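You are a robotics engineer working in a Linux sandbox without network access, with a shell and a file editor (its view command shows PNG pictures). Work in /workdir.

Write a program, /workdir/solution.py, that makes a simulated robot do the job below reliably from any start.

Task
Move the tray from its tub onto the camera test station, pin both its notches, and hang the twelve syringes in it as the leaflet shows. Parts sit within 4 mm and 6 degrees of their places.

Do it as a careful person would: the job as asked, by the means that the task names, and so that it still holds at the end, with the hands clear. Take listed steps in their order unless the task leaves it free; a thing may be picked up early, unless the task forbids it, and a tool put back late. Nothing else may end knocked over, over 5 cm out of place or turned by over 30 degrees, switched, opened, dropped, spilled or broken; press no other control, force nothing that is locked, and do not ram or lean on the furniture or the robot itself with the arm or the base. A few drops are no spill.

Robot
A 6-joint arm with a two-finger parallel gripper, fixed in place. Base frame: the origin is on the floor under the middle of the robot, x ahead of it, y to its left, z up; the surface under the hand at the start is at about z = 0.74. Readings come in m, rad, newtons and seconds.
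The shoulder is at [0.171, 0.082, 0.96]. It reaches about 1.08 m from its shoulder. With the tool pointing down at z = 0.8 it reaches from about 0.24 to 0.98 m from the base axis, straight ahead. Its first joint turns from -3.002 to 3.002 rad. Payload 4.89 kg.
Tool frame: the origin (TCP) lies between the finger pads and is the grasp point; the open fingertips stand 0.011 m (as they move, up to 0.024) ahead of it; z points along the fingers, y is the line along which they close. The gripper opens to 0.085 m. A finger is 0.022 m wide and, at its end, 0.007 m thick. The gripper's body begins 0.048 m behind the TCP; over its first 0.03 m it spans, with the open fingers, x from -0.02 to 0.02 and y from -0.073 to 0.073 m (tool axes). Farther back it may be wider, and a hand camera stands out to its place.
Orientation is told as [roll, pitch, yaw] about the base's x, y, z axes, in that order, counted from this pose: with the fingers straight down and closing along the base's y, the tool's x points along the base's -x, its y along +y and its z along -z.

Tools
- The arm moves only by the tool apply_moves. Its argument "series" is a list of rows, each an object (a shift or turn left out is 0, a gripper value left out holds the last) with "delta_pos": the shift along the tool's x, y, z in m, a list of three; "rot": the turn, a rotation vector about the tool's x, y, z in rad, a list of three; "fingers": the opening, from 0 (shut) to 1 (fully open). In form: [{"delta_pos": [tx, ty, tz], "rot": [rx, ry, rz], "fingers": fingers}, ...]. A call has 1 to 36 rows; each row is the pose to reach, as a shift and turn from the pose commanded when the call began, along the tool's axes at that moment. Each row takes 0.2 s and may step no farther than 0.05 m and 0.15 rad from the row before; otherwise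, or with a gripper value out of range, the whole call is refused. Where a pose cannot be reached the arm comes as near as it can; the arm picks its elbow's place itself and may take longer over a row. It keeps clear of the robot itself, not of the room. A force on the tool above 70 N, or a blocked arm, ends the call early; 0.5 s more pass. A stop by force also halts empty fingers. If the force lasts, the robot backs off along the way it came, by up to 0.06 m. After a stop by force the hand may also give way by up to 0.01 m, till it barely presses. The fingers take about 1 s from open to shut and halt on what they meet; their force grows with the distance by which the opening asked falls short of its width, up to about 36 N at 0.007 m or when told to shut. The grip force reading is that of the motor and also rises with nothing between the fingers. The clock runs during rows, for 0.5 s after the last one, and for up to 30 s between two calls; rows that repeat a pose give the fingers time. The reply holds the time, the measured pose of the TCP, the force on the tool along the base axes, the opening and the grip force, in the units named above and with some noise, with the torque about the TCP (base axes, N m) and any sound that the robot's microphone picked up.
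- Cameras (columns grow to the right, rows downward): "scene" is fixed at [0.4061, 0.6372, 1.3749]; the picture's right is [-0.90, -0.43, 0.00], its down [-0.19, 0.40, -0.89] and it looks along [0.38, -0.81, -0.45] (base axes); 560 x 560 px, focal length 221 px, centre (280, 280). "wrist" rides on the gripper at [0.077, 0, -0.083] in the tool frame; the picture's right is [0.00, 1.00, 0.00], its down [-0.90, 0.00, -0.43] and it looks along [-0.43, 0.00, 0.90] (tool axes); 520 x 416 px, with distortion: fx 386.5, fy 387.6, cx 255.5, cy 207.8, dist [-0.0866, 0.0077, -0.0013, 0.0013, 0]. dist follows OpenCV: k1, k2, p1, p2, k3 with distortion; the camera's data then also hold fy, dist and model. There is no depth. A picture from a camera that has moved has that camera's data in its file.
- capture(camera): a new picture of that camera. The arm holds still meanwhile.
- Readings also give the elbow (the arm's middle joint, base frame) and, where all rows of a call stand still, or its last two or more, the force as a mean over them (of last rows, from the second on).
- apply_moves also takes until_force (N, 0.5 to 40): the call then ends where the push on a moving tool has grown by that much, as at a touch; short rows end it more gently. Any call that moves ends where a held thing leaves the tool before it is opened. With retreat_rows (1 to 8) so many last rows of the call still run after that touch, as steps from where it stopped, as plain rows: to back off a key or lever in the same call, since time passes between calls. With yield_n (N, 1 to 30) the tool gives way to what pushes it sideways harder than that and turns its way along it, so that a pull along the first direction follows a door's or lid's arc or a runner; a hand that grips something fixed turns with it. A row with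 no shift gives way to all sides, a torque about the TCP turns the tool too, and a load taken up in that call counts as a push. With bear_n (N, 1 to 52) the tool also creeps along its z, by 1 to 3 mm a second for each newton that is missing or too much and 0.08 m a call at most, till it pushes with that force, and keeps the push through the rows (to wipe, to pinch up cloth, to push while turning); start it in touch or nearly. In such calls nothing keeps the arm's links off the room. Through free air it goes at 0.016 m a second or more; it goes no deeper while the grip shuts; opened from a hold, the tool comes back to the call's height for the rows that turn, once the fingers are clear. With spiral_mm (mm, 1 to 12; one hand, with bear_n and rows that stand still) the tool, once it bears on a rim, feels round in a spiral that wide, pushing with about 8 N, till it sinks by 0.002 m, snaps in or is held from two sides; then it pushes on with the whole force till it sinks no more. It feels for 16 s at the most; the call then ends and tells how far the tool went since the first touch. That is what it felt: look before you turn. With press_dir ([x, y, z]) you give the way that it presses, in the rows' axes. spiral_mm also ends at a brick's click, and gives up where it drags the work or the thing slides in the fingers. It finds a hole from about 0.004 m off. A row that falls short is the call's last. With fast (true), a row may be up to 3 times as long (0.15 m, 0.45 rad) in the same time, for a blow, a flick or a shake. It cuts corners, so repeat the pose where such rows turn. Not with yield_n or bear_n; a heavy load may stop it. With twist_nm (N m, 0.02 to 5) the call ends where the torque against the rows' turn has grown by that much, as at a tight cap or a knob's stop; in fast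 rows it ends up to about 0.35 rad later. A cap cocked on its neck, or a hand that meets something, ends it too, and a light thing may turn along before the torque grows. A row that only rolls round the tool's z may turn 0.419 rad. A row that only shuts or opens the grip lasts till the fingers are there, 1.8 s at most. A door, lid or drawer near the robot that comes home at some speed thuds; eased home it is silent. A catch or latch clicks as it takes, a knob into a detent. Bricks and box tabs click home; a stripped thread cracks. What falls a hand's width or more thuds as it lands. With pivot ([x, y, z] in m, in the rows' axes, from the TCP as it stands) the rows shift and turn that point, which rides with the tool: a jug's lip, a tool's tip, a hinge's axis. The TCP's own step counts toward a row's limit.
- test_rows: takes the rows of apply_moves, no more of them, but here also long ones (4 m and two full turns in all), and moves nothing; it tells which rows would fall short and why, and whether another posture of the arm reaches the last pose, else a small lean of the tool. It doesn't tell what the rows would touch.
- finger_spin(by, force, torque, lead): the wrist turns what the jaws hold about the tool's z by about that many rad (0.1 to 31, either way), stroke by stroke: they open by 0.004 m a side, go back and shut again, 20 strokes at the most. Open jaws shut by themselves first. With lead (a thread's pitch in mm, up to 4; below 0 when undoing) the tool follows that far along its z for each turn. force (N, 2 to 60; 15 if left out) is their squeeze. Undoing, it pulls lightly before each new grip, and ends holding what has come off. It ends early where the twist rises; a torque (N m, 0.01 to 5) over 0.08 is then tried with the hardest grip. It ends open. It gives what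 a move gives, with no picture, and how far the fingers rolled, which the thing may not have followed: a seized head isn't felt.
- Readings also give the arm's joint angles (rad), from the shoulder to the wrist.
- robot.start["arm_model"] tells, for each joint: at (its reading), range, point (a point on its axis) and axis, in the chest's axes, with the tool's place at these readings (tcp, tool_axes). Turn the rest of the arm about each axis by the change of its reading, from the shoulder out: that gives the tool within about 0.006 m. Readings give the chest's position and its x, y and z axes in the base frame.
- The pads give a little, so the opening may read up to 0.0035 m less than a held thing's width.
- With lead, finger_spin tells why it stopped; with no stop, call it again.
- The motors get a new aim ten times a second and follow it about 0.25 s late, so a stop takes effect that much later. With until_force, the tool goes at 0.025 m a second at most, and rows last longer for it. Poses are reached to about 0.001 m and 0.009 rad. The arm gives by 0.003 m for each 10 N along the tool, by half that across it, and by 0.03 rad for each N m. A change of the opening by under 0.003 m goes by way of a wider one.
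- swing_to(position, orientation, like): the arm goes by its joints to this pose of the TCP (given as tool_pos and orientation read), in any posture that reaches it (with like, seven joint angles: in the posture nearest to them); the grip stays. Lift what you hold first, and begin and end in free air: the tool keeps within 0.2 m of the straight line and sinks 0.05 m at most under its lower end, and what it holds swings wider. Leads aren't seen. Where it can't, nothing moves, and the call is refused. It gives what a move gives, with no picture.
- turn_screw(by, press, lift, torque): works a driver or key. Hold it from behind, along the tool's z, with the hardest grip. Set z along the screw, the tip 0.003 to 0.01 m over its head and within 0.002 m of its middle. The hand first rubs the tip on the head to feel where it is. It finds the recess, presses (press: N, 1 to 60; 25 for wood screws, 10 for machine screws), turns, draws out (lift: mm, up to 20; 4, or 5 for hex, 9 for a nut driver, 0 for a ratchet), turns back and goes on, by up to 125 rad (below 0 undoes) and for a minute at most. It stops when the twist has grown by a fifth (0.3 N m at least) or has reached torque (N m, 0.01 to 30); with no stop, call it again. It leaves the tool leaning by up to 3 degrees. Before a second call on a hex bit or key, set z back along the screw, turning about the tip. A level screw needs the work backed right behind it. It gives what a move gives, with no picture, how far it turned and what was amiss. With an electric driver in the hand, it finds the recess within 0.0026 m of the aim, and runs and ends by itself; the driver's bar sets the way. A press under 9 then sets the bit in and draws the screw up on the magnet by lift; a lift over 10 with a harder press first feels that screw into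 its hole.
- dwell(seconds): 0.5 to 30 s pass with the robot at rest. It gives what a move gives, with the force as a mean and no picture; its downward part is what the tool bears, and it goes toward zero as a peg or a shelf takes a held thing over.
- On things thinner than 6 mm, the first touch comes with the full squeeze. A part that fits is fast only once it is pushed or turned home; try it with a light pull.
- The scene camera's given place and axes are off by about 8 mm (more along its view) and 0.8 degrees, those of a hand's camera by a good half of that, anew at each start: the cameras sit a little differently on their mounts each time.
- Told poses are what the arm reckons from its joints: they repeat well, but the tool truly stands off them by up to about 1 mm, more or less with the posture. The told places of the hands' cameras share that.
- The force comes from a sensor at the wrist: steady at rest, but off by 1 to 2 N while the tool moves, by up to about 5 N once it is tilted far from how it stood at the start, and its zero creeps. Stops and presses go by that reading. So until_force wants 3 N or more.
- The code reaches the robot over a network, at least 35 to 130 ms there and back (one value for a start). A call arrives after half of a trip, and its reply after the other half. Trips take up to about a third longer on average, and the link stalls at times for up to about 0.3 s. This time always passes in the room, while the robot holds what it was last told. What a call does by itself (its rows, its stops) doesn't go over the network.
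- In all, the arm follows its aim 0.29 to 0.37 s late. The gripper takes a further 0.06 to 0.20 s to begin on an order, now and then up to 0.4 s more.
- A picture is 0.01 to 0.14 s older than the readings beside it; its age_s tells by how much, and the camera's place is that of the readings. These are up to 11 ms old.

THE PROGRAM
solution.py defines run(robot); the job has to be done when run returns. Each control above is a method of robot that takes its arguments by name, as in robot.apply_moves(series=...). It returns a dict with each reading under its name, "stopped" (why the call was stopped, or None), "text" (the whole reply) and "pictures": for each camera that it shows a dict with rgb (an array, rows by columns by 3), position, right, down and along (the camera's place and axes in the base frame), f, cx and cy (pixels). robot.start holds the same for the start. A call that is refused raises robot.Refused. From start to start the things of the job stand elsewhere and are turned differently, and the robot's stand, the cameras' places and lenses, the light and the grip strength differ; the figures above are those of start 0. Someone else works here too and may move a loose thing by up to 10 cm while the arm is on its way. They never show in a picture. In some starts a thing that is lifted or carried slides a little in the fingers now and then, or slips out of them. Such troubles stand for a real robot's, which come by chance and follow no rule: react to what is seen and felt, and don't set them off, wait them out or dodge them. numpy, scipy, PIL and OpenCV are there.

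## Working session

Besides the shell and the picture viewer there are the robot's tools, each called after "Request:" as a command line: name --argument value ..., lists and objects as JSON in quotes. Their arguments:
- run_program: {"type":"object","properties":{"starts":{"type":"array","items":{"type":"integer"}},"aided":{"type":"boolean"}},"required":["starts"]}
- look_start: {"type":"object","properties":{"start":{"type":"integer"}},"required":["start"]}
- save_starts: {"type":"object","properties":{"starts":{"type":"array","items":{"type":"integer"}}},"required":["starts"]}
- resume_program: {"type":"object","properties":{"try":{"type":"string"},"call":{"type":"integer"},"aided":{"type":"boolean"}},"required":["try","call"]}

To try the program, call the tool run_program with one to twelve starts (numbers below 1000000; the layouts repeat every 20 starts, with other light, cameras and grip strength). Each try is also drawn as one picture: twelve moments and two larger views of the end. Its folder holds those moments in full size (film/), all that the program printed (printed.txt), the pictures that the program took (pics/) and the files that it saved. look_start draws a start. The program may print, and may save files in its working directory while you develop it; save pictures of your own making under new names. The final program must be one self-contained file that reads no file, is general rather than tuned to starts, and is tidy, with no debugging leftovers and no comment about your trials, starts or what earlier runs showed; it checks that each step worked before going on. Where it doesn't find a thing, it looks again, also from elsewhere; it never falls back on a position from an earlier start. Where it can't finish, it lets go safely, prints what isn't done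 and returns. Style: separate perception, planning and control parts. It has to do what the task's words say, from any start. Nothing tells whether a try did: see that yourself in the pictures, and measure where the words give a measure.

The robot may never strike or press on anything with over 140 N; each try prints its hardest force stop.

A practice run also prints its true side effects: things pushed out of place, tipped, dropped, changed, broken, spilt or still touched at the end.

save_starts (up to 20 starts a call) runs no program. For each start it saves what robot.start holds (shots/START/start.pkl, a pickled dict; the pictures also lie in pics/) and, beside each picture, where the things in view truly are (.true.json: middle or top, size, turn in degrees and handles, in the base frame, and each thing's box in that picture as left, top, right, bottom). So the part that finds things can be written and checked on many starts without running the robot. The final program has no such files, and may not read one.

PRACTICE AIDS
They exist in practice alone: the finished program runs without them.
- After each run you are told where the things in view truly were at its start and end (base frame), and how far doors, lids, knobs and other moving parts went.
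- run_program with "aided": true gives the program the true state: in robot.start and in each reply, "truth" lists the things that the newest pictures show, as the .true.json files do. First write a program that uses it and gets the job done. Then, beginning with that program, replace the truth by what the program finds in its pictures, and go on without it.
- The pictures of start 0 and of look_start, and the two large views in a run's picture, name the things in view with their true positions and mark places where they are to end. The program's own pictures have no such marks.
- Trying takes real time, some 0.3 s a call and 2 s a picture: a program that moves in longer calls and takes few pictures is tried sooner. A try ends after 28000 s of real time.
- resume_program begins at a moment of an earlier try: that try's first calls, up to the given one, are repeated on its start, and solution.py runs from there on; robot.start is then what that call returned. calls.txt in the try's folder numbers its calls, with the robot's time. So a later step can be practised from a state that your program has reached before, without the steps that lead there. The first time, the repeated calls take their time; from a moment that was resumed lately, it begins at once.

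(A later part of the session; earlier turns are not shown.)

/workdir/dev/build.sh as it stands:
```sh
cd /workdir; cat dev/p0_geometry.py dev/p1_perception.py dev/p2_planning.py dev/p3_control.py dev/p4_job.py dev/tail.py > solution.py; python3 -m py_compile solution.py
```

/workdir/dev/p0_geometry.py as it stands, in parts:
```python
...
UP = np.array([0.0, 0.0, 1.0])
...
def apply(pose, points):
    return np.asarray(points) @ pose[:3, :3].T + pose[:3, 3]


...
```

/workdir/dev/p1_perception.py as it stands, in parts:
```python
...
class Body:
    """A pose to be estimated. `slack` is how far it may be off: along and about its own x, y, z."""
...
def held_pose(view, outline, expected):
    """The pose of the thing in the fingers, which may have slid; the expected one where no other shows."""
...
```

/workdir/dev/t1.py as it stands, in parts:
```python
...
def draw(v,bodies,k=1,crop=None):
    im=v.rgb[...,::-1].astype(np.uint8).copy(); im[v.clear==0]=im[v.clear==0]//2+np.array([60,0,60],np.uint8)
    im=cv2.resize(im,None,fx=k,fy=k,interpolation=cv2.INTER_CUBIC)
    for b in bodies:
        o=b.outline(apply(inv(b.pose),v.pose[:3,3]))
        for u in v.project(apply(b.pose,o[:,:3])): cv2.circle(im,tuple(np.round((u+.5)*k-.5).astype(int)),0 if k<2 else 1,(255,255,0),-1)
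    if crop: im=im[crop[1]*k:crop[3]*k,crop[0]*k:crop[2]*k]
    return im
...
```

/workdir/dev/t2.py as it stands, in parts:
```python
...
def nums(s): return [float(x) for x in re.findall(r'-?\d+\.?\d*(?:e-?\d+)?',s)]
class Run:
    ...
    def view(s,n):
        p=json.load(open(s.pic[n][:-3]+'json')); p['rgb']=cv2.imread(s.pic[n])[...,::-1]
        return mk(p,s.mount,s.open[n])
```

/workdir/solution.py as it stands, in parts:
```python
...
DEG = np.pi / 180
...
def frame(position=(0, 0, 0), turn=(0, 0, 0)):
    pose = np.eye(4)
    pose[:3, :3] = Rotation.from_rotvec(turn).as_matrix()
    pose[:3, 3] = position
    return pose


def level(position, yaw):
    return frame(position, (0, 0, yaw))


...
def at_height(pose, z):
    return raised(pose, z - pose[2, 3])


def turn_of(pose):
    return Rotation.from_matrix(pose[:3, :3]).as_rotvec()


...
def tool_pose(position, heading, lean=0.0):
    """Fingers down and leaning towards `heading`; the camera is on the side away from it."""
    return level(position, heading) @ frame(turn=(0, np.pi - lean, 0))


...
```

```bash
cd /workdir; grep -v TRUTH runs/017_start0/log.txt | sed -n '/^tray/,/^stock/p' | grep -v -E "apply_moves|capture" | cut -c1-180 | head -24; for s in 1 3 4 12 0 9; do echo "== $s"; grep -v -E "^   #|^local|^stock|^held|^standing" runs/017_start$s/log.txt | sed -n '/injected drop/,$p' | awk '!seen[$0]++' | cut -c1-150 | grep -v "wide-bore" | head -24; done
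```

```text
tray 0.622 [1.0405 0.114  0.8039] 28.717 0.204 0.876
confirm [0.8633 0.5683 0.2909] 0.977
confirm [ 0.3275 -0.1492  0.2832] 0.986
held [ 0.1614 -0.0602 -0.2481] [ 0.0798 -0.0479 -0.459 ] 0.967 [1.0416 0.1155 0.8701] False True
held [0.0576 0.4198 0.0383] [0.1744 0.0739 0.1   ] 0.971 [ 0.7923 -0.1226  0.8708] False True
held [-0.1782 -0.0788  0.2627] [ 0.0072 -0.0585 -0.034 ] 0.967 [ 0.7939 -0.1238  0.8415] False True
set down [-0.6815 -0.052   0.4301]
tray 0.705 [ 0.7925 -0.1242  0.8235] 44.828 0.234 0.999
seated [ 1.7741 -0.6261  0.0541  1.7733 -0.0153 -0.0586] 0.076 [ 0.0006 -0.0019  0.0022 -0.0052 -0.0006 -0.0014]
SETBACK the tray doesn't lie true on the station
tray 0.663 [ 0.7921 -0.1246  0.8236] 45.145 0.259 0.974
confirm [ 0.6306 -0.0806 -0.3932] 0.958
confirm [ 0.1883 -0.0569 -0.0769] 0.955
held [-0.1094  0.435   0.4573] [-0.1672 -0.0235 -0.1175] 0.965 [ 0.7926 -0.124   0.8699] False True
held [-0.2082 -0.0456 -0.1533] [-0.0996 -0.0043 -0.008 ] 0.971 [ 0.7941 -0.1231  0.8699] False True
held [ 0.3655 -0.229   0.0439] [-0.0087  0.0203  0.0123] 0.98 [ 0.7946 -0.123   0.8412] False True
set down [-0.3733 -0.09    0.0888]
tray 0.682 [ 0.7925 -0.1237  0.8231] 45.119 0.185 1.0
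seated [ 0.9977 -0.7536 -0.208   0.9972 -0.3252  0.0612] 0.065 [ 0.0015 -0.0015  0.002  -0.0042 -0.0035  0.005 ]
local [0.232  0.088  0.2843] 0.992
stock yyrrrrbbbbgggg..........................
== 1
NOTE injected drop pin yellow 3 flat
SETBACK in delivery the held thing left the tool (injected)
SETBACK the held thing left the tool (injected)
      TRUTH locating pin [ 0.465 -0.121  0.751] -147.0 96 {'size': [0.023, 0.023, 0.058], 'foot_top_z': [0.732, 0.77]}
fallen 0.939 [ 0.4664 -0.1215  0.7519] [ 0.6503 -0.7384 -0.1786] [0.93 0.92 0.77 0.76 0.75]
NOTE rescue None [-22.0866   0.     -21.5693] 0.009 lean 130.0 tilt 29.724
      TRUTH locating pin [ 0.451 -0.171  0.843] -54.0 96 {'size': [0.023, 0.023, 0.058], 'foot_top_z': [0.824, 0.862]}
fallen 0.917 [ 0.4522 -0.1694  0.8438] [ 0.7041  0.7008 -0.1148] [0.86 0.66 0.66 0.66 0.64]
NOTE rescue [-0.03 -0.11  0.  ] [-16.3391   0.      33.3741] 0.017 lean 50.0 tilt 46.611
      TRUTH locating pin [ 0.443 -0.181  0.933] -77.0 1 {'size': [0.023, 0.023, 0.058], 'foot_top_z': [0.904, 0.962]}
      TRUTH locating pin [ 0.444 -0.18   0.933] -78.0 1 {'size': [0.023, 0.023, 0.058], 'foot_top_z': [0.904, 0.963]}
SETBACK the arm fell short of its goal
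      TRUTH locating pin [ 0.443 -0.18   0.841] -45.0 0 
PIN the left notch yellow
      TRUTH locating pin [ 0.442 -0.179  0.935] -45.0 1 {'size': [0.023, 0.023, 0.058], 'foot_top_z': [0.906, 0.964]}
      TRUTH locating pin [ 0.775 -0.002  0.935] -45.0 0 
      TRUTH locating pin [ 0.775 -0.003  0.861] -45.0 0 
inserted True [0.6393 0.1956 0.3167]
      TRUTH locating pin [ 0.775 -0.003  0.834] -45.0 0 
PIN the right notch yellow
      TRUTH locating pin [ 0.4   -0.222  0.934] 45.0 0 
      TRUTH locating pin [ 0.603 -0.174  0.934] 45.0 0 
      TRUTH locating pin [ 0.603 -0.173  0.861] 45.0 0 
inserted True [0.2132 0.2383 0.632 ]
== 3
NOTE injected drop pin yellow 11 flat
SETBACK in delivery the held thing left the tool (injected)
SETBACK the held thing left the tool (injected)
      TRUTH locating pin [ 0.67  -0.043  0.848] -105.0 87 {'size': [0.023, 0.023, 0.058], 'foot_top_z': [0.833, 0.864]}
fallen 0.894 [ 0.67   -0.0441  0.8489] [ 0.9998 -0.0151  0.0102] [0.89 0.89 0.88 0.55 0.54]
NOTE rescue [-0.03 -0.11  0.  ] [-16.3391   0.      33.3741] 0.017 lean 50.0 tilt 44.3
      TRUTH locating pin [ 0.443 -0.182  0.935] 170.0 2 {'size': [0.023, 0.023, 0.058], 'foot_top_z': [0.906, 0.965]}
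      TRUTH locating pin [ 0.444 -0.183  0.935] 170.0 1 {'size': [0.023, 0.023, 0.058], 'foot_top_z': [0.906, 0.964]}
      TRUTH locating pin [ 0.445 -0.184  0.867] 170.0 1 {'size': [0.023, 0.023, 0.058], 'foot_top_z': [0.838, 0.896]}
inserted True [ 0.0177 -0.3242 20.9439]
      TRUTH locating pin [ 0.444 -0.183  0.867] 170.0 1 {'size': [0.023, 0.023, 0.058], 'foot_top_z': [0.838, 0.897]}
inserted True [-0.0646  0.7376 21.1765]
      TRUTH locating pin [ 0.445 -0.183  0.867] 170.0 1 {'size': [0.023, 0.023, 0.058], 'foot_top_z': [0.838, 0.896]}
inserted True [ 0.6337 -0.1371 20.9723]
      TRUTH locating pin [ 0.446 -0.185  0.867] 170.0 1 {'size': [0.023, 0.023, 0.058], 'foot_top_z': [0.838, 0.896]}
inserted True [ 0.5205  0.0697 21.2726]
      TRUTH locating pin [ 0.444 -0.182  0.863] 170.0 1 {'size': [0.023, 0.023, 0.058], 'foot_top_z': [0.834, 0.892]}
inserted True [-0.4298 -0.2897 21.1302]
      TRUTH locating pin [ 0.447 -0.181  0.867] 171.0 1 {'size': [0.023, 0.023, 0.058], 'foot_top_z': [0.838, 0.896]}
inserted True [ 0.3967 -0.3503 21.1698]
      TRUTH locating pin [ 0.443 -0.185  0.868] 171.0 1 {'size': [0.023, 0.023, 0.058], 'foot_top_z': [0.838, 0.897]}
inserted True [ 0.2884 -0.0156 21.4329]
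      TRUTH locating pin [ 0.448 -0.185  0.867] 171.0 1 {'size': [0.023, 0.023, 0.058], 'foot_top_z': [0.838, 0.897]}
SETBACK the arm fell short of its goal
== 4
NOTE injected drop pin yellow 8 flat
SETBACK in delivery the held thing left the tool (injected)
SETBACK the held thing left the tool (injected)
      TRUTH locating pin [ 0.663 -0.08   0.855] 135.0 96 {'size': [0.023, 0.023, 0.058], 'foot_top_z': [0.836, 0.874]}
fallen 0.772 [ 0.6477 -0.099   0.8505] [0.6325 0.7398 0.2293] [0.77 0.76 0.69 0.62 0.62]
NOTE rescue None [-16.3391   0.      38.3616] 0.017 lean 50.0 tilt 42.721
SETBACK the fingers didn't shut on the right thing
      TRUTH locating pin [ 0.664 -0.082  0.855] 134.0 95 {'size': [0.023, 0.023, 0.058], 'foot_top_z': [0.836, 0.873]}
fallen 0.916 [ 0.6644 -0.0825  0.8553] [-0.6736 -0.7251 -0.143 ] [0.81 0.8  0.79 0.77 0.67]
NOTE rescue None [-17.8655   0.     -13.    ] 0.009 lean 90.0 tilt 8.295
      TRUTH locating pin [ 0.415 -0.208  0.843] -49.0 96 {'size': [0.023, 0.023, 0.058], 'foot_top_z': [0.824, 0.862]}
fallen 0.906 [ 0.4171 -0.207   0.8434] [ 0.6976  0.7029 -0.1387] [0.76 0.67 0.67 0.66 0.65]
NOTE rescue None [-12.4096   5.0643   9.5   ] 0.058 lean 90.0 tilt 8.149
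SETBACK the arm fell short of its goal
      TRUTH locating pin [ 0.428 -0.2    0.843] -35.0 97 {'size': [0.023, 0.023, 0.058], 'foot_top_z': [0.826, 0.86]}
fallen 0.9 [ 0.4307 -0.1993  0.8434] [ 0.9034  0.4036 -0.1453] [0.89 0.71 0.63 0.59 0.58]
NOTE rescue None [-9.4127  0.      9.5   ] 0.058 lean 90.0 tilt 8.657
      TRUTH locating pin [ 0.415 -0.208  0.843] -17.0 96 {'size': [0.023, 0.023, 0.058], 'foot_top_z': [0.827, 0.86]}
fallen 0.883 [ 0.4174 -0.2077  0.8433] [ 0.7015  0.7025 -0.1202] [0.87 0.67 0.67 0.64 0.63]
NOTE rescue None [-12.1248   1.562    9.5   ] 0.058 lean 90.0 tilt 7.364
      TRUTH locating pin [ 0.415 -0.208  0.843] -36.0 96 {'size': [0.023, 0.023, 0.058], 'foot_top_z': [0.824, 0.862]}
fallen 0.911 [ 0.4168 -0.2074  0.843 ] [ 0.6996  0.7023 -0.1319] [0.91 0.91 0.69 0.67 0.66]
NOTE rescue None [-12.4096   5.0643   9.5   ] 0.058 lean 90.0 tilt 7.617
      TRUTH locating pin [ 0.389 -0.274  0.011] 104.0 96 {'size': [0.023, 0.023, 0.058], 'foot_top_z': [-0.004, 0.027]}
== 12
NOTE injected drop pin yellow 1 flat
SETBACK in delivery the held thing left the tool (injected)
SETBACK the held thing left the tool (injected)
      TRUTH locating pin [ 0.403 -0.29   0.843] 98.0 96 {'size': [0.023, 0.023, 0.058], 'foot_top_z': [0.828, 0.859]}
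      TRUTH green test syringe [ 0.389 -0.311  0.815] 30.0 0 
fallen 0.806 [ 0.4032 -0.2907  0.8435] [ 0.7196 -0.6787 -0.1469] [0.72 0.69 0.57 0.52 0.51]
NOTE rescue None [-22.0866  -0.     -21.5693] 0.009 lean 130.0 tilt 32.759
      TRUTH locating pin [ 0.414 -0.206  0.843] -73.0 96 {'size': [0.023, 0.023, 0.058], 'foot_top_z': [0.827, 0.86]}
fallen 0.911 [ 0.4145 -0.2048  0.8434] [ 0.7015  0.6971 -0.1479] [0.91 0.91 0.66 0.65 0.65]
NOTE rescue None [-12.4096   5.0643   9.5   ] 0.058 lean 90.0 tilt 8.535
SETBACK the arm fell short of its goal
      TRUTH locating pin [ 0.398 -0.226  0.843] -52.0 96 {'size': [0.023, 0.023, 0.058], 'foot_top_z': [0.825, 0.862]}
fallen 0.9 [ 0.3972 -0.226   0.8432] [-0.8105 -0.5686 -0.1408] [0.88 0.72 0.69 0.69 0.59]
NOTE rescue None [-17.8655   0.     -13.    ] 0.009 lean 90.0 tilt 8.236
      TRUTH locating pin [ 0.412 -0.205  0.843] 139.0 96 {'size': [0.023, 0.023, 0.058], 'foot_top_z': [0.824, 0.863]}
fallen 0.917 [ 0.4128 -0.2036  0.8438] [ 0.7205  0.6768 -0.151 ] [0.92 0.71 0.64 0.64 0.64]
NOTE rescue None [-12.4096   5.0643   9.5   ] 0.058 lean 90.0 tilt 9.241
      TRUTH locating pin [ 0.424 -0.135  0.751] -155.0 96 {'size': [0.023, 0.023, 0.058], 'foot_top_z': [0.733, 0.77]}
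fallen 0.939 [ 0.4239 -0.1338  0.752 ] [-0.4794  0.8555 -0.1956] [0.93 0.93 0.66 0.63 0.63]
NOTE rescue None [-17.1214   0.       2.    ] 0.023 lean 90.0 tilt 11.938
      TRUTH locating pin [ 0.413 -0.207  0.843] 131.0 96 {'size': [0.023, 0.023, 0.058], 'foot_top_z': [0.824, 0.862]}
fallen 0.922 [ 0.4139 -0.2059  0.8435] [ 0.6997  0.6981 -0.1516] [0.91 0.89 0.69 0.68 0.68]
NOTE rescue None [-16.9451   0.      23.1924] 0.017 lean 70.0 tilt 28.734
SETBACK the fingers didn't shut on the right thing
== 0
NOTE injected drop pin yellow 13 flat
SETBACK in delivery the held thing left the tool (injected)
SETBACK the held thing left the tool (injected)
      TRUTH locating pin [ 0.892 -0.001  0.751] -56.0 96 {'size': [0.023, 0.023, 0.058], 'foot_top_z': [0.732, 0.77]}
fallen 0.811 [0.8906 0.0002 0.7533] [ 0.7818  0.5771 -0.2362] [0.8  0.71 0.69 0.68 0.68]
NOTE rescue None [-22.4451  -0.      22.8076] 0.017 lean 110.0 tilt 9.494
SETBACK a fallen pin is caught
      TRUTH locating pin [ 0.889 -0.003  0.752] -56.0 97 {'size': [0.023, 0.023, 0.058], 'foot_top_z': [0.732, 0.771]}
fallen 0.85 [ 0.888  -0.0025  0.7502] [ 0.7798  0.6012 -0.1747] [0.86 0.67 0.64 0.64 0.63]
NOTE rescue None [-22.4451  -0.      29.8076] 0.017 lean 110.0 tilt 11.795
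      TRUTH locating pin [ 0.58  -0.2    0.756] -57.0 100 {'size': [0.023, 0.023, 0.058], 'foot_top_z': [0.736, 0.776]}
fallen 0.572 [ 0.5904 -0.1845  0.7511] [0.0295 0.1122 0.9932] [0.58 0.58 0.57 0.56 0.56]
fallen 0.706 [ 0.5798 -0.1956  0.768 ] [ 0.4854  0.5589 -0.6723] [0.71 0.68 0.63 0.62 0.62]
SETBACK a fallen pin lies where the fingers can't get at it
fallen 0.606 [ 0.5902 -0.1844  0.7521] [0.0198 0.1088 0.9939] [0.61 0.61 0.6  0.6  0.6 ]
fallen 0.687 [ 0.5796 -0.1957  0.7669] [ 0.5014  0.5464 -0.6708] [0.68 0.61 0.6  0.59 0.59]
fallen 0.594 [ 0.5906 -0.1844  0.7506] [0.0191 0.1104 0.9937] [0.61 0.57 0.57 0.57 0.56]
fallen 0.684 [ 0.5796 -0.1959  0.7673] [ 0.4935  0.5583 -0.6669] [0.69 0.68 0.64 0.63 0.62]
fallen 0.589 [ 0.5911 -0.1834  0.7567] [-0.0736  0.0827  0.9938] [0.62 0.59 0.59 0.58 0.57]
fallen 0.672 [ 0.59   -0.1835  0.7525] [-0.0972 -0.0967  0.9906] [0.63 0.63 0.62 0.59 0.58]
fallen 0.661 [ 0.5917 -0.1847  0.7498] [-0.1734  0.2013  0.9641] [0.63 0.62 0.61 0.6  0.6 ]
fallen 0.656 [ 0.5923 -0.1826  0.7465] [-0.5858 -0.6669  0.4605] [0.66 0.65 0.64 0.63 0.62]
fallen 0.7 [ 0.5919 -0.1823  0.7457] [-0.4974 -0.6412  0.5844] [0.64 0.64 0.63 0.62 0.59]
PIN the left notch yellow
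== 9
NOTE injected drop pin yellow 10 flat
SETBACK in delivery the held thing left the tool (injected)
SETBACK the held thing left the tool (injected)
      TRUTH locating pin [ 0.973 -0.179  0.751] 90.0 96 {'size': [0.023, 0.023, 0.058], 'foot_top_z': [0.735, 0.767]}
fallen 0.917 [ 0.974  -0.1776  0.7516] [-0.9812  0.009  -0.1927] [0.92 0.92 0.87 0.85 0.79]
SETBACK a fallen pin lies where the fingers can't get at it
fallen 0.917 [ 0.9739 -0.1774  0.7517] [-0.9792 -0.0004 -0.2028] [0.91 0.89 0.88 0.79 0.78]
fallen 0.928 [ 0.9739 -0.1774  0.7516] [-0.9797  0.0043 -0.2003] [0.92 0.91 0.85 0.84 0.79]
fallen 0.944 [ 0.9742 -0.1775  0.7513] [-0.9848  0.0099 -0.1735] [0.94 0.93 0.88 0.84 0.81]
fallen 0.922 [ 0.9741 -0.1774  0.7518] [-0.9801  0.0096 -0.1981] [0.91 0.91 0.9  0.86 0.81]
fallen 0.911 [ 0.9742 -0.1774  0.7514] [-0.981   0.0065 -0.1938] [0.92 0.91 0.85 0.84 0.82]
PIN the left notch yellow
      TRUTH locating pin [ 0.401 -0.364  0.935] 45.0 0 
      TRUTH locating pin [ 0.775 -0.144  0.932] 45.0 0 
      TRUTH locating pin [ 0.775 -0.143  0.861] 45.0 0 
inserted True [0.0508 0.2903 0.8373]
SETBACK a part isn't in its place
```

```bash
cd /workdir; for s in 1 3 4 12; do echo "== $s"; grep -v TRUTH runs/017_start$s/log.txt | grep -B3 "SETBACK the arm fell" | grep -E "apply_moves|NOTE" | cut -c1-150 | head -8; done; tail -5 runs/017_start3/calls.txt | cut -c1-600
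```

```text
== 1
   #131 apply_moves t 296.1 [ 0.4308 -0.1679  0.9596] [ 0.011 -0.874 -0.801] F [-0.7, 0.8, 1.7] w 0.017 24.7 
   #132 apply_moves t 298.0 [ 0.4308 -0.168   0.9441] [ 0.011 -0.874 -0.801] F [-0.8, 0.9, 2.0] w 0.017 24.7 
== 3
   #126 apply_moves t 240.1 [ 0.4322 -0.1709  0.8907] [-0.014 -0.836 -0.782] F [-1.9, -0.4, 0.1] w 0.017 26.3 
   #127 apply_moves t 241.2 [ 0.4323 -0.1708  0.8892] [-0.014 -0.836 -0.782] F [-1.5, -0.3, 0.6] w 0.017 26.8 
   #129 apply_moves t 244.2 [ 0.4321 -0.1706  0.8863] [-0.012 -0.841 -0.782] F [-1.1, -0.1, 0.6] w 0.03 0.0  heard: thud
   #130 apply_moves t 245.1 [ 0.432  -0.1706  0.8902] [-0.012 -0.841 -0.782] F [-0.9, -0.1, 1.3] w 0.03 0.0 
   #131 apply_moves t 246.1 [ 0.432  -0.1706  0.8902] [-0.012 -0.841 -0.782] F [-0.9, -0.1, 1.2] w 0.085 0.0 
   #132 apply_moves t 247.0 [ 0.432  -0.1706  0.8902] [-0.012 -0.841 -0.782] F [-0.8, 0.3, 1.2] w 0.085 0.0 
   #133 apply_moves t 247.9 [ 0.432  -0.1706  0.8902] [-0.012 -0.841 -0.782] F [-0.9, -0.1, 0.9] w 0.085 0.0 
   #134 apply_moves t 248.8 [ 0.432  -0.1706  0.8902] [-0.012 -0.841 -0.782] F [-1.0, 0.0, 1.1] w 0.085 0.1 
== 4
   #155 apply_moves t 362.7 [ 0.411  -0.2062  1.0195] [ 0.    -0.695 -0.786] F [-1.4, -1.7, -0.8] w 0.058 41.1 
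   #156 apply_moves t 364.4 [ 0.4111 -0.204   0.9166] [-0.005 -0.702 -0.782] F [-1.4, -1.9, -0.8] w 0.058 41.0 
   #157 apply_moves t 366.9 [ 0.4103 -0.2044  0.8871] [-0.005 -0.702 -0.782] F [-1.0, -2.5, 0.1] w 0.058 41.3 
   #261 apply_moves t 610.4 [ 0.4113 -0.2058  1.0195] [ 0.    -0.698 -0.791] F [-1.6, -1.5, -0.6] w 0.058 41.8 
   #262 apply_moves t 612.1 [ 0.4101 -0.2053  0.9166] [ 0.    -0.698 -0.782] F [-1.2, -0.9, -0.2] w 0.058 41.9 
   #263 apply_moves t 615.2 [ 0.4099 -0.2056  0.8781] [-0.009 -0.695 -0.775] F [-1.1, -1.7, -0.2] w 0.058 41.6 
== 12
   #124 apply_moves t 281.1 [ 0.4096 -0.2053  1.02  ] [-0.005 -0.695 -0.775] F [1.5, -1.1, -1.0] w 0.058 23.0 
   #125 apply_moves t 282.8 [ 0.4091 -0.204   0.9164] [ 0.004 -0.695 -0.79 ] F [0.5, -0.4, -0.8] w 0.058 22.3 
   #126 apply_moves t 285.0 [ 0.4085 -0.2049  0.8918] [ 0.    -0.701 -0.787] F [1.5, -0.3, -0.8] w 0.058 22.4 
   #197 apply_moves t 464.6 [ 0.4103 -0.205   1.0197] [-0.004 -0.696 -0.777] F [1.0, -0.7, -1.2] w 0.058 22.9 
   #198 apply_moves t 466.3 [ 0.4091 -0.2045  0.9168] [ 0.007 -0.697 -0.792] F [1.4, -0.9, -1.0] w 0.058 22.6 
   #199 apply_moves t 468.5 [ 0.4092 -0.2046  0.8923] [ 0.007 -0.697 -0.792] F [1.3, -0.4, -0.8] w 0.058 22.4 
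136 250.7 s apply_moves
137 251.7 s apply_moves
138 252.6 s apply_moves
139 253.5 s apply_moves
140 254.4 s apply_moves
```

```bash
cd /workdir; grep -rl "test_rows" dev runs/*/solution.py | head; grep -rh -i -E "fall short|falls short|would reach|all rows" runs/00*/printed.txt | cut -c1-420 | sort | uniq -c | sort -rn | head -8; grep -v TRUTH runs/017_start3/log.txt | sed -n '/NOTE rescue/,$p' | cut -c1-150 | head -24
```

```text
dev/v2_solution.py
dev/tail.py
dev/v1_solution.py
dev/v2/tail.py
runs/006_start14/solution.py
runs/007_start14/solution.py
runs/008_start0/solution.py
runs/008_start1/solution.py
runs/008_start2/solution.py
runs/008_start3/solution.py
NOTE rescue [-0.03 -0.11  0.  ] [-16.3391   0.      33.3741] 0.017 lean 50.0 tilt 44.3
   #83 apply_moves t 176.4 [ 0.7097 -0.0313  1.0192] [-0.48   0.623 -0.316] F [-0.3, -0.2, -1.3] w 0.025 0.0 
   #84 apply_moves t 178.2 [ 0.7097 -0.0312  0.9123] [-0.482  0.623 -0.316] F [-0.1, -0.9, -1.9] w 0.025 0.1 
   #85 apply_moves t 180.6 [ 0.7099 -0.0313  0.8813] [-0.49   0.628 -0.321] F [-0.9, -1.5, -1.2] w 0.025 0.1 
   #86 apply_moves t 182.8 [ 0.6942 -0.0378  0.8648] [-0.482  0.627 -0.326] F [-0.9, -1.5, -1.6] w 0.025 0.0 
   #87 apply_moves t 184.2 [ 0.6942 -0.0378  0.8648] [-0.482  0.625 -0.326] F [-1.1, -1.7, -1.6] w 0.017 26.8 
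   #88 apply_moves t 188.6 [ 0.6937 -0.0382  0.9349] [-0.482  0.625 -0.326] F [-1.7, -0.1, -0.9] w 0.017 27.1 
   #89 apply_moves t 195.7 [ 0.4322 -0.17    1.0207] [-0.016 -0.862 -0.775] F [-1.0, -0.3, 0.6] w 0.017 27.0 
   #90 apply_moves t 196.9 [ 0.4315 -0.1706  1.0203] [-0.004 -0.871 -0.784] F [-0.6, 0.3, 1.0] w 0.017 27.1 
   #91 apply_moves t 198.6 [ 0.4306 -0.1697  0.9598] [-0.004 -0.871 -0.784] F [-1.4, -0.7, 0.7] w 0.017 27.1 
   #92 capture
held [-0.2141 -0.1761  0.5342] [ 0.0379 -0.0113 -0.0001] 0.417 [ 0.4418 -0.1822  0.9265] False False
held [-2.6109  0.2779  1.097 ] [ 1.1976 -2.0035 -0.0048] 0.7 [ 0.4405 -0.1802  0.9271] True True
   #93 apply_moves t 200.4 [ 0.4322 -0.1714  0.96  ] [-0.017 -0.84  -0.775] F [-1.3, -1.8, 0.5] w 0.017 26.7 
   #94 capture
held [-0.1234  0.0957 -0.2673] [ 0.0213 -0.0245 -0.0002] 0.617 [ 0.4411 -0.1812  0.9266] False True
held [-0.2151  0.0283 -0.0835] [ 0.017  -1.6883  0.0173] 0.65 [ 0.441  -0.1812  0.9268] True False
   #95 apply_moves t 202.2 [ 0.4329 -0.1708  0.9599] [-0.015 -0.831 -0.766] F [-1.5, -0.8, 0.8] w 0.017 26.6 
   #96 apply_moves t 206.5 [ 0.4328 -0.1721  0.8925] [-0.018 -0.84  -0.775] F [-1.5, -0.4, 0.8] w 0.017 27.1 
   #97 capture
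held [ 0.0237  0.2522 -0.2426] [ 0.0136 -0.0123  0.    ] 0.633 [ 0.4419 -0.1818  0.8588] False True
held [ 0.2165  0.3022 -0.1502] [ 0.0889 -1.744   0.0261] 0.65 [ 0.4421 -0.1819  0.8589] True False
local [-0.16    0.9756 -0.5205] 0.564
   #98 apply_moves t 208.7 [ 0.4326 -0.1721  0.8893] [-0.018 -0.84  -0.775] F [-1.5, -0.9, 0.2] w 0.017 26.7 
```

```bash
cd /workdir; sh dev/build.sh; cat >> solution.py <<'EOF'
def run(robot):
    turn = Rotation.from_euler("xyz", robot.start["orientation"]).as_rotvec()
    here = frame(robot.start["tool_pos"], turn) @ tool_pose((0, 0, 0), 0)
    for lean in (50,):
        for h in (-45, 0, 45, -90, -135):
            g = level((0.443,-0.18,0.8315), h*DEG) @ tool_pose((-0.016,0,0.033), 0, lean*DEG)
            steps = [inv(here) @ p for p in (at_height(g,1.02), at_height(g,0.95), g, at_height(g,1.02))]
            rows = [{"delta_pos": s[:3, 3].tolist(), "rot": turn_of(s).tolist()} for s in steps]
            o = robot.test_rows(series=rows); print(lean, h, {k: v for k, v in o.items() if k in ('text','stopped')} if h!=-45 else o)
EOF
```

```text
(no output)
```

Request:
resume_program --try "017_start3" --call 81 --aided true

```text
start 3: the program ran to its end; ended at 166 s after 5 calls; force stops 0; side effects: none; picture: runs/018_start3/film.png
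truly, at the start (base frame, m): wide-bore test tray middle [0.974, 0.125, 0.826], turned -150.0 degrees; locating pin middle [0.442, -0.18, 0.841], turned 45.0 degrees; locating pin middle [0.4, -0.223, 0.841], turned 45.0 degrees; red test syringe middle [0.612, -0.322, 0.815], turned 45.0 degrees; red test syringe middle [0.573, -0.283, 0.815], turned 45.0 degrees; red test syringe middle [0.534, -0.244, 0.815], turned 45.0 degrees; red test syringe middle [0.495, -0.205, 0.815], turned 45.0 degrees; blue test syringe middle [0.576, -0.357, 0.815], turned 45.0 degrees; blue test syringe middle [0.537, -0.318, 0.815], turned 45.0 degrees; blue test syringe middle [0.499, -0.279, 0.815], turned 45.0 degrees; blue test syringe middle [0.46, -0.24, 0.815], turned 45.0 degrees; green test syringe middle [0.541, -0.392, 0.815], turned 45.0 degrees; green test syringe middle [0.502, -0.354, 0.815], turned 45.0 degrees; green test syringe middle [0.463, -0.315, 0.815], turned 45.0 degrees; green test syringe middle [0.424, -0.276, 0.815], turned 45.0 degrees
truly, at the end (base frame, m): wide-bore test tray middle [0.689, -0.09, 0.845], turned -135.0 degrees; locating pin middle [0.67, -0.043, 0.848], turned -105.0 degrees; locating pin middle [0.4, -0.223, 0.841], turned 45.0 degrees; red test syringe middle [0.612, -0.322, 0.815], turned 45.0 degrees; red test syringe middle [0.573, -0.283, 0.815], turned 45.0 degrees; red test syringe middle [0.534, -0.244, 0.815], turned 45.0 degrees; red test syringe middle [0.495, -0.205, 0.815], turned 45.0 degrees; blue test syringe middle [0.576, -0.357, 0.815], turned 45.0 degrees; blue test syringe middle [0.537, -0.318, 0.815], turned 45.0 degrees; blue test syringe middle [0.499, -0.279, 0.815], turned 45.0 degrees; blue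 test syringe middle [0.46, -0.24, 0.815], turned 45.0 degrees; green test syringe middle [0.541, -0.392, 0.815], turned 45.0 degrees; green test syringe middle [0.502, -0.354, 0.815], turned 45.0 degrees; green test syringe middle [0.463, -0.315, 0.815], turned 45.0 degrees; green test syringe middle [0.424, -0.276, 0.815], turned 45.0 degrees; test tray tub middle [0.974, 0.125, 0.788], turned -150.0 degrees
': 87, 'foot_top_z': [0.833, 0.864]}, {'name': 'locating pin', 'centre': [0.4, -0.223, 0.841], 'size': [0.023, 0.023, 0.058], 'yaw': 45.0, 'tilt': 0, 'foot_top_z': [0.812, 0.87]}, {'name': 'red test syringe', 'centre': [0.612, -0.322, 0.815], 'size': [0.023, 0.023, 0.124], 'yaw': 45.0, 'tilt': 0, 'foot_top_z': [0.753, 0.877]}, {'name': 'red test syringe', 'centre': [0.573, -0.283, 0.815], 'size': [0.023, 0.023, 0.124], 'yaw': 45.0, 'tilt': 0, 'foot_top_z': [0.753, 0.877]}, {'name': 'red test syringe', 'centre': [0.534, -0.244, 0.815], 'size': [0.023, 0.023, 0.124], 'yaw': 45.0, 'tilt': 0, 'foot_top_z': [0.753, 0.877]}, {'name': 'red test syringe', 'centre': [0.495, -0.205, 0.815], 'size': [0.023, 0.023, 0.124], 'yaw': 45.0, 'tilt': 0, 'foot_top_z': [0.753, 0.877]}, {'name': 'blue test syringe', 'centre': [0.576, -0.357, 0.815], 'size': [0.023, 0.023, 0.124], 'yaw': 45.0, 'tilt': 0, 'foot_top_z': [0.753, 0.877]}, {'name': 'blue test syringe', 'centre': [0.537, -0.318, 0.815], 'size': [0.023, 0.023, 0.124], 'yaw': 45.0, 'tilt': 0, 'foot_top_z': [0.753, 0.877]}, {'name': 'blue test syringe', 'centre': [0.499, -0.279, 0.815], 'size': [0.023, 0.023, 0.124], 'yaw': 45.0, 'tilt': 0, 'foot_top_z': [0.753, 0.877]}, {'name': 'blue test syringe', 'centre': [0.46, -0.24, 0.815], 'size': [0.023, 0.023, 0.124], 'yaw': 45.0, 'tilt': 0, 'foot_top_z': [0.753, 0.877]}, {'name': 'green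 test syringe', 'centre': [0.541, -0.392, 0.815], 'size': [0.023, 0.023, 0.124], 'yaw': 45.0, 'tilt': 0, 'foot_top_z': [0.753, 0.877]}, {'name': 'green test syringe', 'centre': [0.502, -0.354, 0.815], 'size': [0.023, 0.023, 0.124], 'yaw': 45.0, 'tilt': 0, 'foot_top_z': [0.753, 0.877]}, {'name': 'green test syringe', 'centre': [0.463, -0.315, 0.815], 'size': [0.023, 0.023, 0.124], 'yaw': 45.0, 'tilt': 0, 'foot_top_z': [0.753, 0.877]}, {'name': 'green test syringe', 'centre': [0.424, -0.276, 0.815], 'size': [0.023, 0.023, 0.124], 'yaw': 45.0, 'tilt': 0, 'foot_top_z': [0.753, 0.877]}, {'name': 'test tray tub', 'centre': [0.974, 0.125, 0.788], 'size': [0.27, 0.242, 0.097], 'yaw': -150.0, 'tilt': 0, 'foot_top_z': [0.74, 0.837]}], 'pictures': {}}
50 0 {'stopped': None, 'text': "would fall short: row 3, 4 (row 3: the arm would meet the robot's body; short by 0.058 m and 0.0 rad; another posture of the arm reaches the last pose)"}
50 45 {'stopped': None, 'text': 'every row is in reach'}
50 -90 {'stopped': None, 'text': 'every row is in reach'}
50 -135 {'stopped': None, 'text': 'every row is in reach'}
```

```bash
cd /workdir; for s in 1 6; do grep -v TRUTH runs/017_start$s/log.txt | sed -n '/NOTE rescue \[/,$p' | grep -E "NOTE|capture|held|inserted" | head -12 | cut -c1-130; done; cat > /tmp/b.py <<'EOF'
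__name__='x'; exec(open('/workdir/dev/t2.py').read())
def trace(*a): print('   ',*a)
def after_rescue(d):
    r=Run('/workdir/runs/'+d); i=next(k for k,l in enumerate(r.L) if l.startswith('NOTE rescue ['))
    n=nums(r.L[i]); g=tool_pose(np.array(n[3:6])/1000,0,n[7]*DEG)
    return r,g,[int(l.split()[0][1:]) for l in r.L[i:] if 'capture' in l][:3]
C=[after_rescue('017_start%d'%s) for s in (1,3,6)]; L=[]
for o in (held_pin_outline,loose_pin_outline):
    row=[]
    for r,g,ns in C:
      for n in (ns[0],ns[1 if r is C[0][0] else 2]):
        v=r.view(n); print(r.d[-7:],n,[l[:60] for l in r.after[n] if 'TRUTH loc' in l][:1]); p=held_pose(v,o,v.tool@inv(g)); print('        middle',apply(p,0.0095*UP))
        row.append(draw(v,[Body(p,o)],2,(190,100,320,416)))
    L.append(np.hstack(row))
cv2.imwrite('/workdir/tmp/m.png',np.vstack(L))
EOF
python3 /tmp/b.py | cut -c1-120
```

```text
NOTE rescue [-0.03 -0.11  0.  ] [-16.3391   0.      33.3741] 0.017 lean 50.0 tilt 46.611
   #128 capture
held [-0.1238  0.2963 -0.6275] [-0.0052  0.0061 -0.    ] 0.4 [ 0.4425 -0.1802  0.9255] False False
held [-0.9771  0.4096 -0.7527] [-0.124   3.2863  0.0311] 0.617 [ 0.442  -0.1795  0.9253] True False
   #130 capture
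held [-0.1458  0.345  -0.8583] [-0.0047  0.0047  0.0001] 0.433 [ 0.4432 -0.1788  0.9252] False False
held [-2.0557  0.3175 -0.7575] [-0.1771  3.0663  0.0399] 0.617 [ 0.4418 -0.1775  0.9253] True False
   #137 capture
   #139 capture
   #141 capture
   #146 capture
held [0.2575 0.1787 0.799 ] [-0.203 -0.126 -0.005] 0.943 [ 0.4426 -0.1789  0.9268] False True
NOTE rescue [-0.03 -0.11  0.  ] [-0.  0. 33.] 0.017 lean 0.0 tilt 0.841
   #107 capture
held [ 0.5437 -0.2754 -0.3125] [ 0.1877 -0.1264 -0.0043] 0.875 [ 0.4081 -0.286   0.926 ] False True
   #109 capture
held [ 0.0555  0.278  -0.2431] [ 0.0506 -0.0508 -0.004 ] 0.909 [ 0.4071 -0.2865  0.9258] False True
   #112 capture
held [0.0808 0.0243 0.3071] [ 0.0258 -0.0039 -0.0057] 0.92 [ 0.4066 -0.2875  0.8604] False True
inserted True [0.5592 0.0785 0.7584]
   #118 capture
   #120 capture
   #122 capture
   #127 capture
_start1 128 ["TRUTH locating pin [ 0.443 -0.181  0.933] -77.0 1 {'size': ["]
    held [-0.3057  0.0892 -1.235 ] [-0.0275  0.0016  0.0001] 0.5909090909090909 [ 0.4425 -0.1798  0.926 ] False True
    held [-1.824   0.332  -1.1789] [-0.2304  0.9734  0.0067] 0.8863636363636364 [ 0.4416 -0.1786  0.9261] True True
        middle [ 0.4418 -0.1786  0.9356]
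_start1 130 ["TRUTH locating pin [ 0.444 -0.18   0.933] -78.0 1 {'size': ["]
    held [-0.3297  0.0758 -1.2893] [-0.0427  0.0208  0.0002] 0.6477272727272727 [ 0.4434 -0.1784  0.9259] False True
    held [-1.5931  0.0309 -1.2463] [-0.5626  1.1064  0.0008] 0.875 [ 0.4424 -0.1775  0.9259] True True
        middle [ 0.4425 -0.1776  0.9354]
_start3 92 ["TRUTH locating pin [ 0.443 -0.182  0.935] 170.0 2 {'size': ["]
    held [-0.1691  0.1248 -0.129 ] [ 0.0059 -0.0124 -0.    ] 0.4318181818181818 [ 0.4419 -0.1816  0.9271] False False
    held [-1.7212 -0.1227  0.3407] [ 0.4091 -1.7883 -0.0022] 0.7613636363636364 [ 0.4406 -0.1807  0.9276] True True
        middle [ 0.4404 -0.1805  0.9371]
_start3 97 ["TRUTH locating pin [ 0.445 -0.184  0.867] 170.0 1 {'size': ["]
    held [-0.2134 -0.0248  0.0034] [-0.006  -0.0269  0.    ] 0.5795454545454546 [ 0.4431 -0.1834  0.8589] False True
    held [-1.0305 -0.1178  0.3706] [ 0.282  -1.6758 -0.0033] 0.7727272727272727 [ 0.4424 -0.1829  0.8593] True True
        middle [ 0.4425 -0.1829  0.8688]
_start6 107 ["TRUTH locating pin [ 0.407 -0.285  0.934] 10.0 1 {'size': [0"]
    held [-0.6261  0.0842 -1.6377] [ 0.3256  0.037  -0.0018] 0.875 [ 0.4084 -0.2863  0.9254] False True
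        middle [ 0.4083 -0.2863  0.9349]
_start6 112 ['TRUTH locating pin [ 0.406 -0.287  0.868] 10.0 0']
    held [-0.805   0.0588 -1.4638] [ 0.2668  0.0632 -0.0042] 0.9204545454545454 [ 0.4067 -0.2877  0.86  ] False True
        middle [ 0.4067 -0.2877  0.8695]
_start1 128 ["TRUTH locating pin [ 0.443 -0.181  0.933] -77.0 1 {'size': ["]
    held [-0.1078 -0.0667 -1.8194] [-0.0033  0.0082 -0.    ] 0.4 [ 0.4426 -0.18    0.9254] False False
    held [-1.431  -0.0717 -1.822 ] [-0.1359  3.3279 -0.0024] 0.6166666666666667 [ 0.4416 -0.1791  0.9254] True False
        middle [ 0.4427 -0.18    0.9367]
_start1 130 ["TRUTH locating pin [ 0.444 -0.18   0.933] -78.0 1 {'size': ["]
    held [-0.1338 -0.1395 -1.9133] [-0.0048  0.0063 -0.    ] 0.38333333333333336 [ 0.4434 -0.1787  0.9252] False False
    held [-1.5709 -0.1735 -1.8627] [-0.0893  3.4129 -0.0006] 0.6 [ 0.4423 -0.1777  0.9253] True False
        middle [ 0.4434 -0.1787  0.9367]
_start3 92 ["TRUTH locating pin [ 0.443 -0.182  0.935] 170.0 2 {'size': ["]
    held [-0.1928 -0.0601 -0.5659] [ 0.0285 -0.0117 -0.    ] 0.45 [ 0.4417 -0.1817  0.9267] False False
    held [-2.2152  0.1966 -0.1916] [ 0.7233 -2.0415  0.0115] 0.7166666666666667 [ 0.4405 -0.1801  0.9271] True True
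        middle [ 0.4402 -0.1799  0.9366]
_start3 97 ["TRUTH locating pin [ 0.445 -0.184  0.867] 170.0 1 {'size': ["]
    held [-0.1144  0.1656 -0.3533] [ 0.0197 -0.0003 -0.    ] 0.45 [ 0.4433 -0.1834  0.8585] False False
    held [-1.6183  0.1871 -0.1534] [ 0.3862 -2.1639  0.0096] 0.6333333333333333 [ 0.4422 -0.1823  0.8588] True False
        middle [ 0.4435 -0.1837  0.8684]
_start6 107 ["TRUTH locating pin [ 0.407 -0.285  0.934] 10.0 1 {'size': [0"]
    held [-0.0693 -0.1103 -2.8248] [ 0.0042  0.0292 -0.0002] 0.5 [ 0.4086 -0.2868  0.9242] False True
    held [-2.0875  0.0859  1.4797] [ 0.0449 -3.7831  0.0384] 0.7241379310344828 [ 0.4073 -0.2852  0.9285] True True
        middle [ 0.4068 -0.2848  0.938 ]
_start6 112 ['TRUTH locating pin [ 0.406 -0.287  0.868] 10.0 0']
    held [-0.1539  0.0782 -2.697 ] [-0.0155  0.0311  0.0007] 0.5 [ 0.4071 -0.2882  0.8587] False True
    held [-2.7861  0.1596  3.5609] [ 0.1739 -6.5509  0.2915] 0.9137931034482759 [ 0.4054 -0.2862  0.865 ] True True
        middle [ 0.4047 -0.2854  0.8744]
```

View /workdir/tmp/m.png

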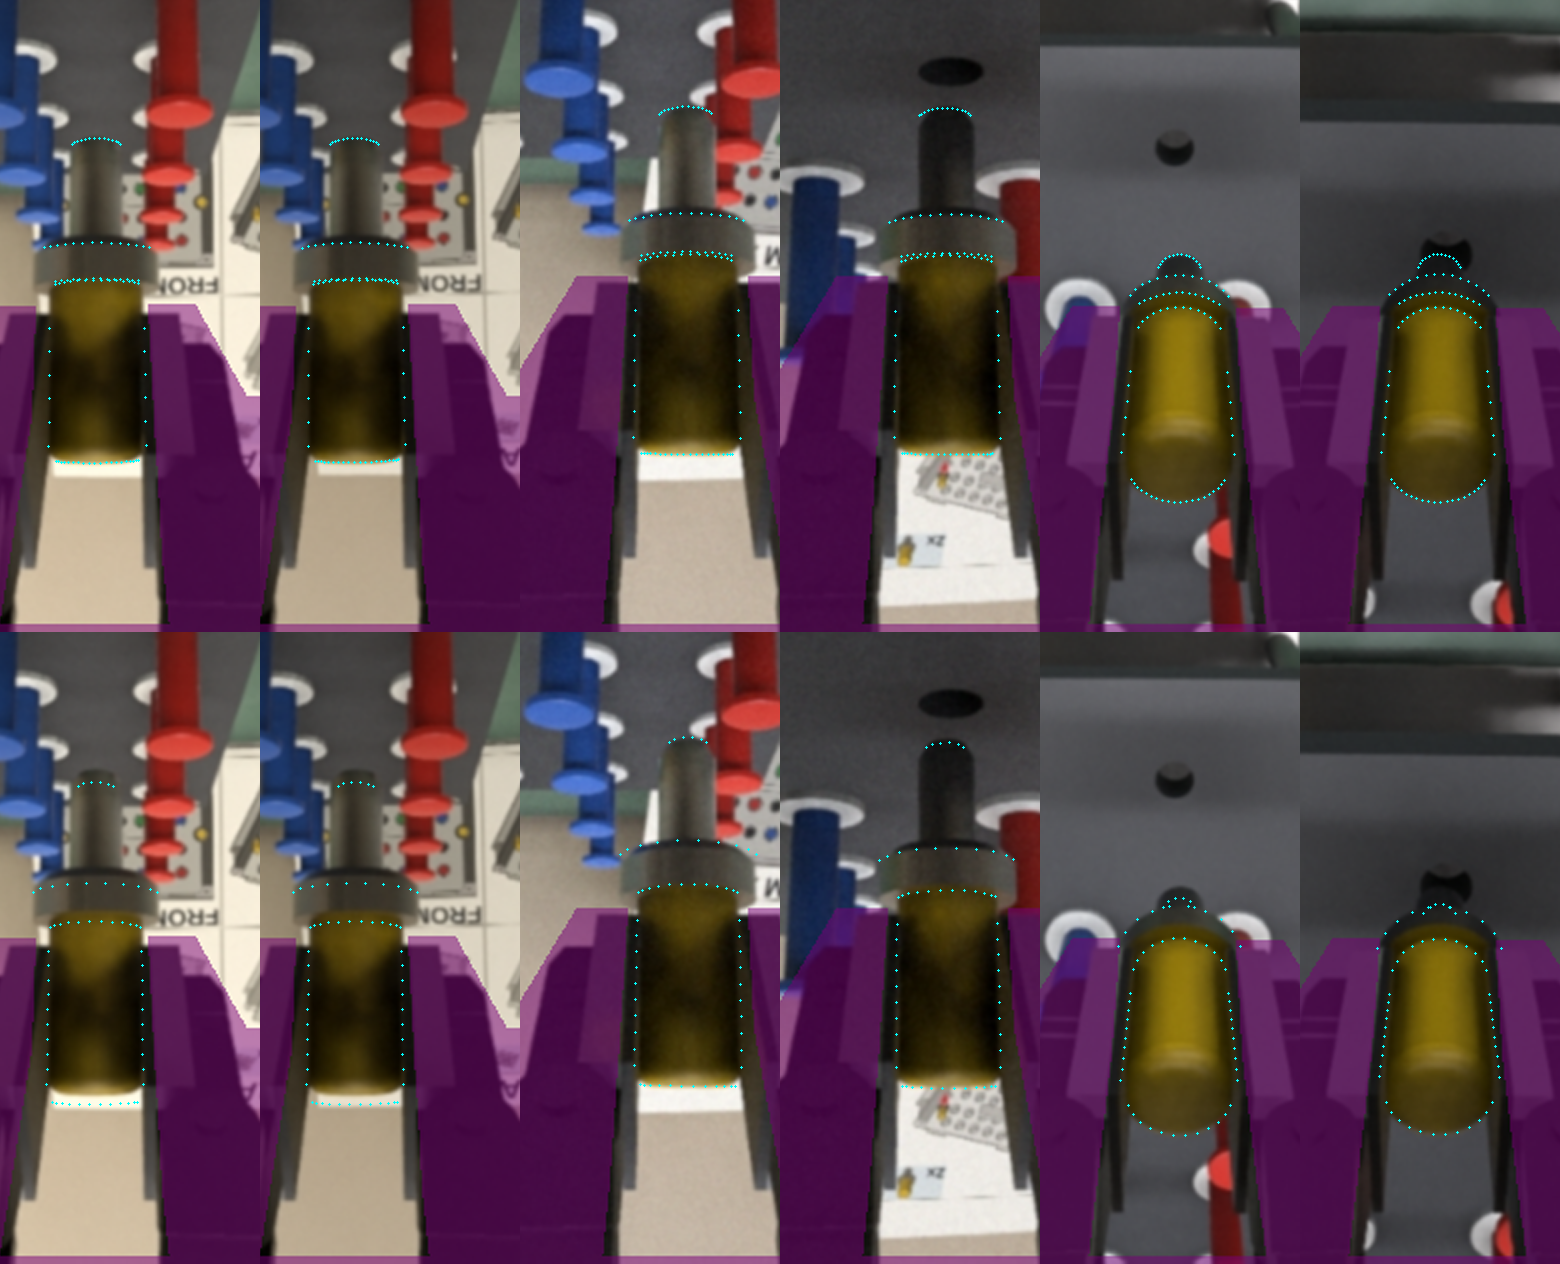

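```bash
cd /workdir; echo sideways accepted in normal runs:; grep -h "^held" runs/01[345]*/log.txt | grep -E "True$" | cut -c1-140 | head; echo tray slides:; python3 - <<'EOF'
import glob,re
def nums(s): return [float(x) for x in re.findall(r'-?\d+\.?\d*(?:e-?\d+)?',s)]
for f in sorted(glob.glob('/workdir/runs/0[01]*/log.txt')):
    cur='tray'
    for l in open(f):
        if l.startswith(('PIN','SYRINGE')): cur=l[:3]
        if l.startswith('NOTE rescue'): cur='res'
        if l.startswith('held') and cur in('tray','PIN') and '01' in f[13:17]:
            n=nums(l)
            if max(map(abs,n[:3]))>2 or max(map(abs,n[3:6]))>1.5: print(f[14:26],cur,l[:110].strip())
EOF
grep -v TRUTH runs/017_start0/log.txt | grep -A12 "NOTE rescue None \[-22.4451  -0.      29" | cut -c1-150
```

```text
sideways accepted in normal runs:
tray slides:
016_start16/ tray held [ 0.2599 -0.2187 -5.111 ] [-0.149  -0.0134  0.0474] 0.955 [ 0.5987 -0.1236  0.8648] False
017_start16/ tray held [ 0.021  -0.0897 -4.9975] [ 0.0794 -0.1868 -0.0393] 0.946 [0.6526 0.2089 0.8662] False True
NOTE rescue None [-22.4451  -0.      29.8076] 0.017 lean 110.0 tilt 11.795
   #143 apply_moves t 312.5 [0.9006 0.0139 0.8228] [ 0.11   0.169 -2.445] F [-1.2, 0.8, 0.1] w 0.025 0.0 
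   #144 apply_moves t 315.0 [0.9005 0.0138 0.793 ] [ 0.119  0.175 -2.443] F [-1.0, 0.5, 0.3] w 0.025 0.1 
   #145 apply_moves t 317.3 [0.9045 0.0144 0.769 ] [ 0.119  0.175 -2.443] F [-1.8, 0.2, 0.3] w 0.025 0.1 
   #146 apply_moves t 318.7 [0.9045 0.0145 0.7691] [ 0.117  0.168 -2.443] F [-1.5, 0.5, 0.7] w 0.017 35.6 
   #147 apply_moves t 323.1 [0.9051 0.0135 0.8387] [ 0.115  0.173 -2.445] F [-0.9, 1.1, -3.0] w 0.016 36.0 
   #148 apply_moves t 330.1 [ 0.5689 -0.1928  1.0193] [ 0.002  0.346 -2.367] F [-0.7, 1.2, -0.3] w 0.016 36.0 
   #149 apply_moves t 331.8 [ 0.5678 -0.1936  0.9259] [-0.003  0.346 -2.358] F [-1.5, 0.8, 0.0] w 0.016 35.9 
   #150 apply_moves t 334.3 [ 0.5676 -0.1935  0.9004] [ 0.006  0.344 -2.363] F [-1.3, 0.6, 0.8] w 0.016 36.2 stopped in row 8: the force on the tool c
   #151 apply_moves t 335.9 [ 0.5676 -0.1934  0.9004] [ 0.004  0.344 -2.363] F [-1.3, 0.7, 0.5] w 0.03 0.1 
   #152 apply_moves t 342.7 [ 0.619  -0.3306  1.0846] [ 0.003  0.395 -0.792] F [-1.1, 1.0, -0.5] w 0.085 0.0 
   #153 capture
   #154 apply_moves t 346.0 [ 0.7804 -0.1115  1.0772] [-0.002  0.211 -0.789] F [-1.0, 0.2, 0.0] w 0.085 0.0 
```

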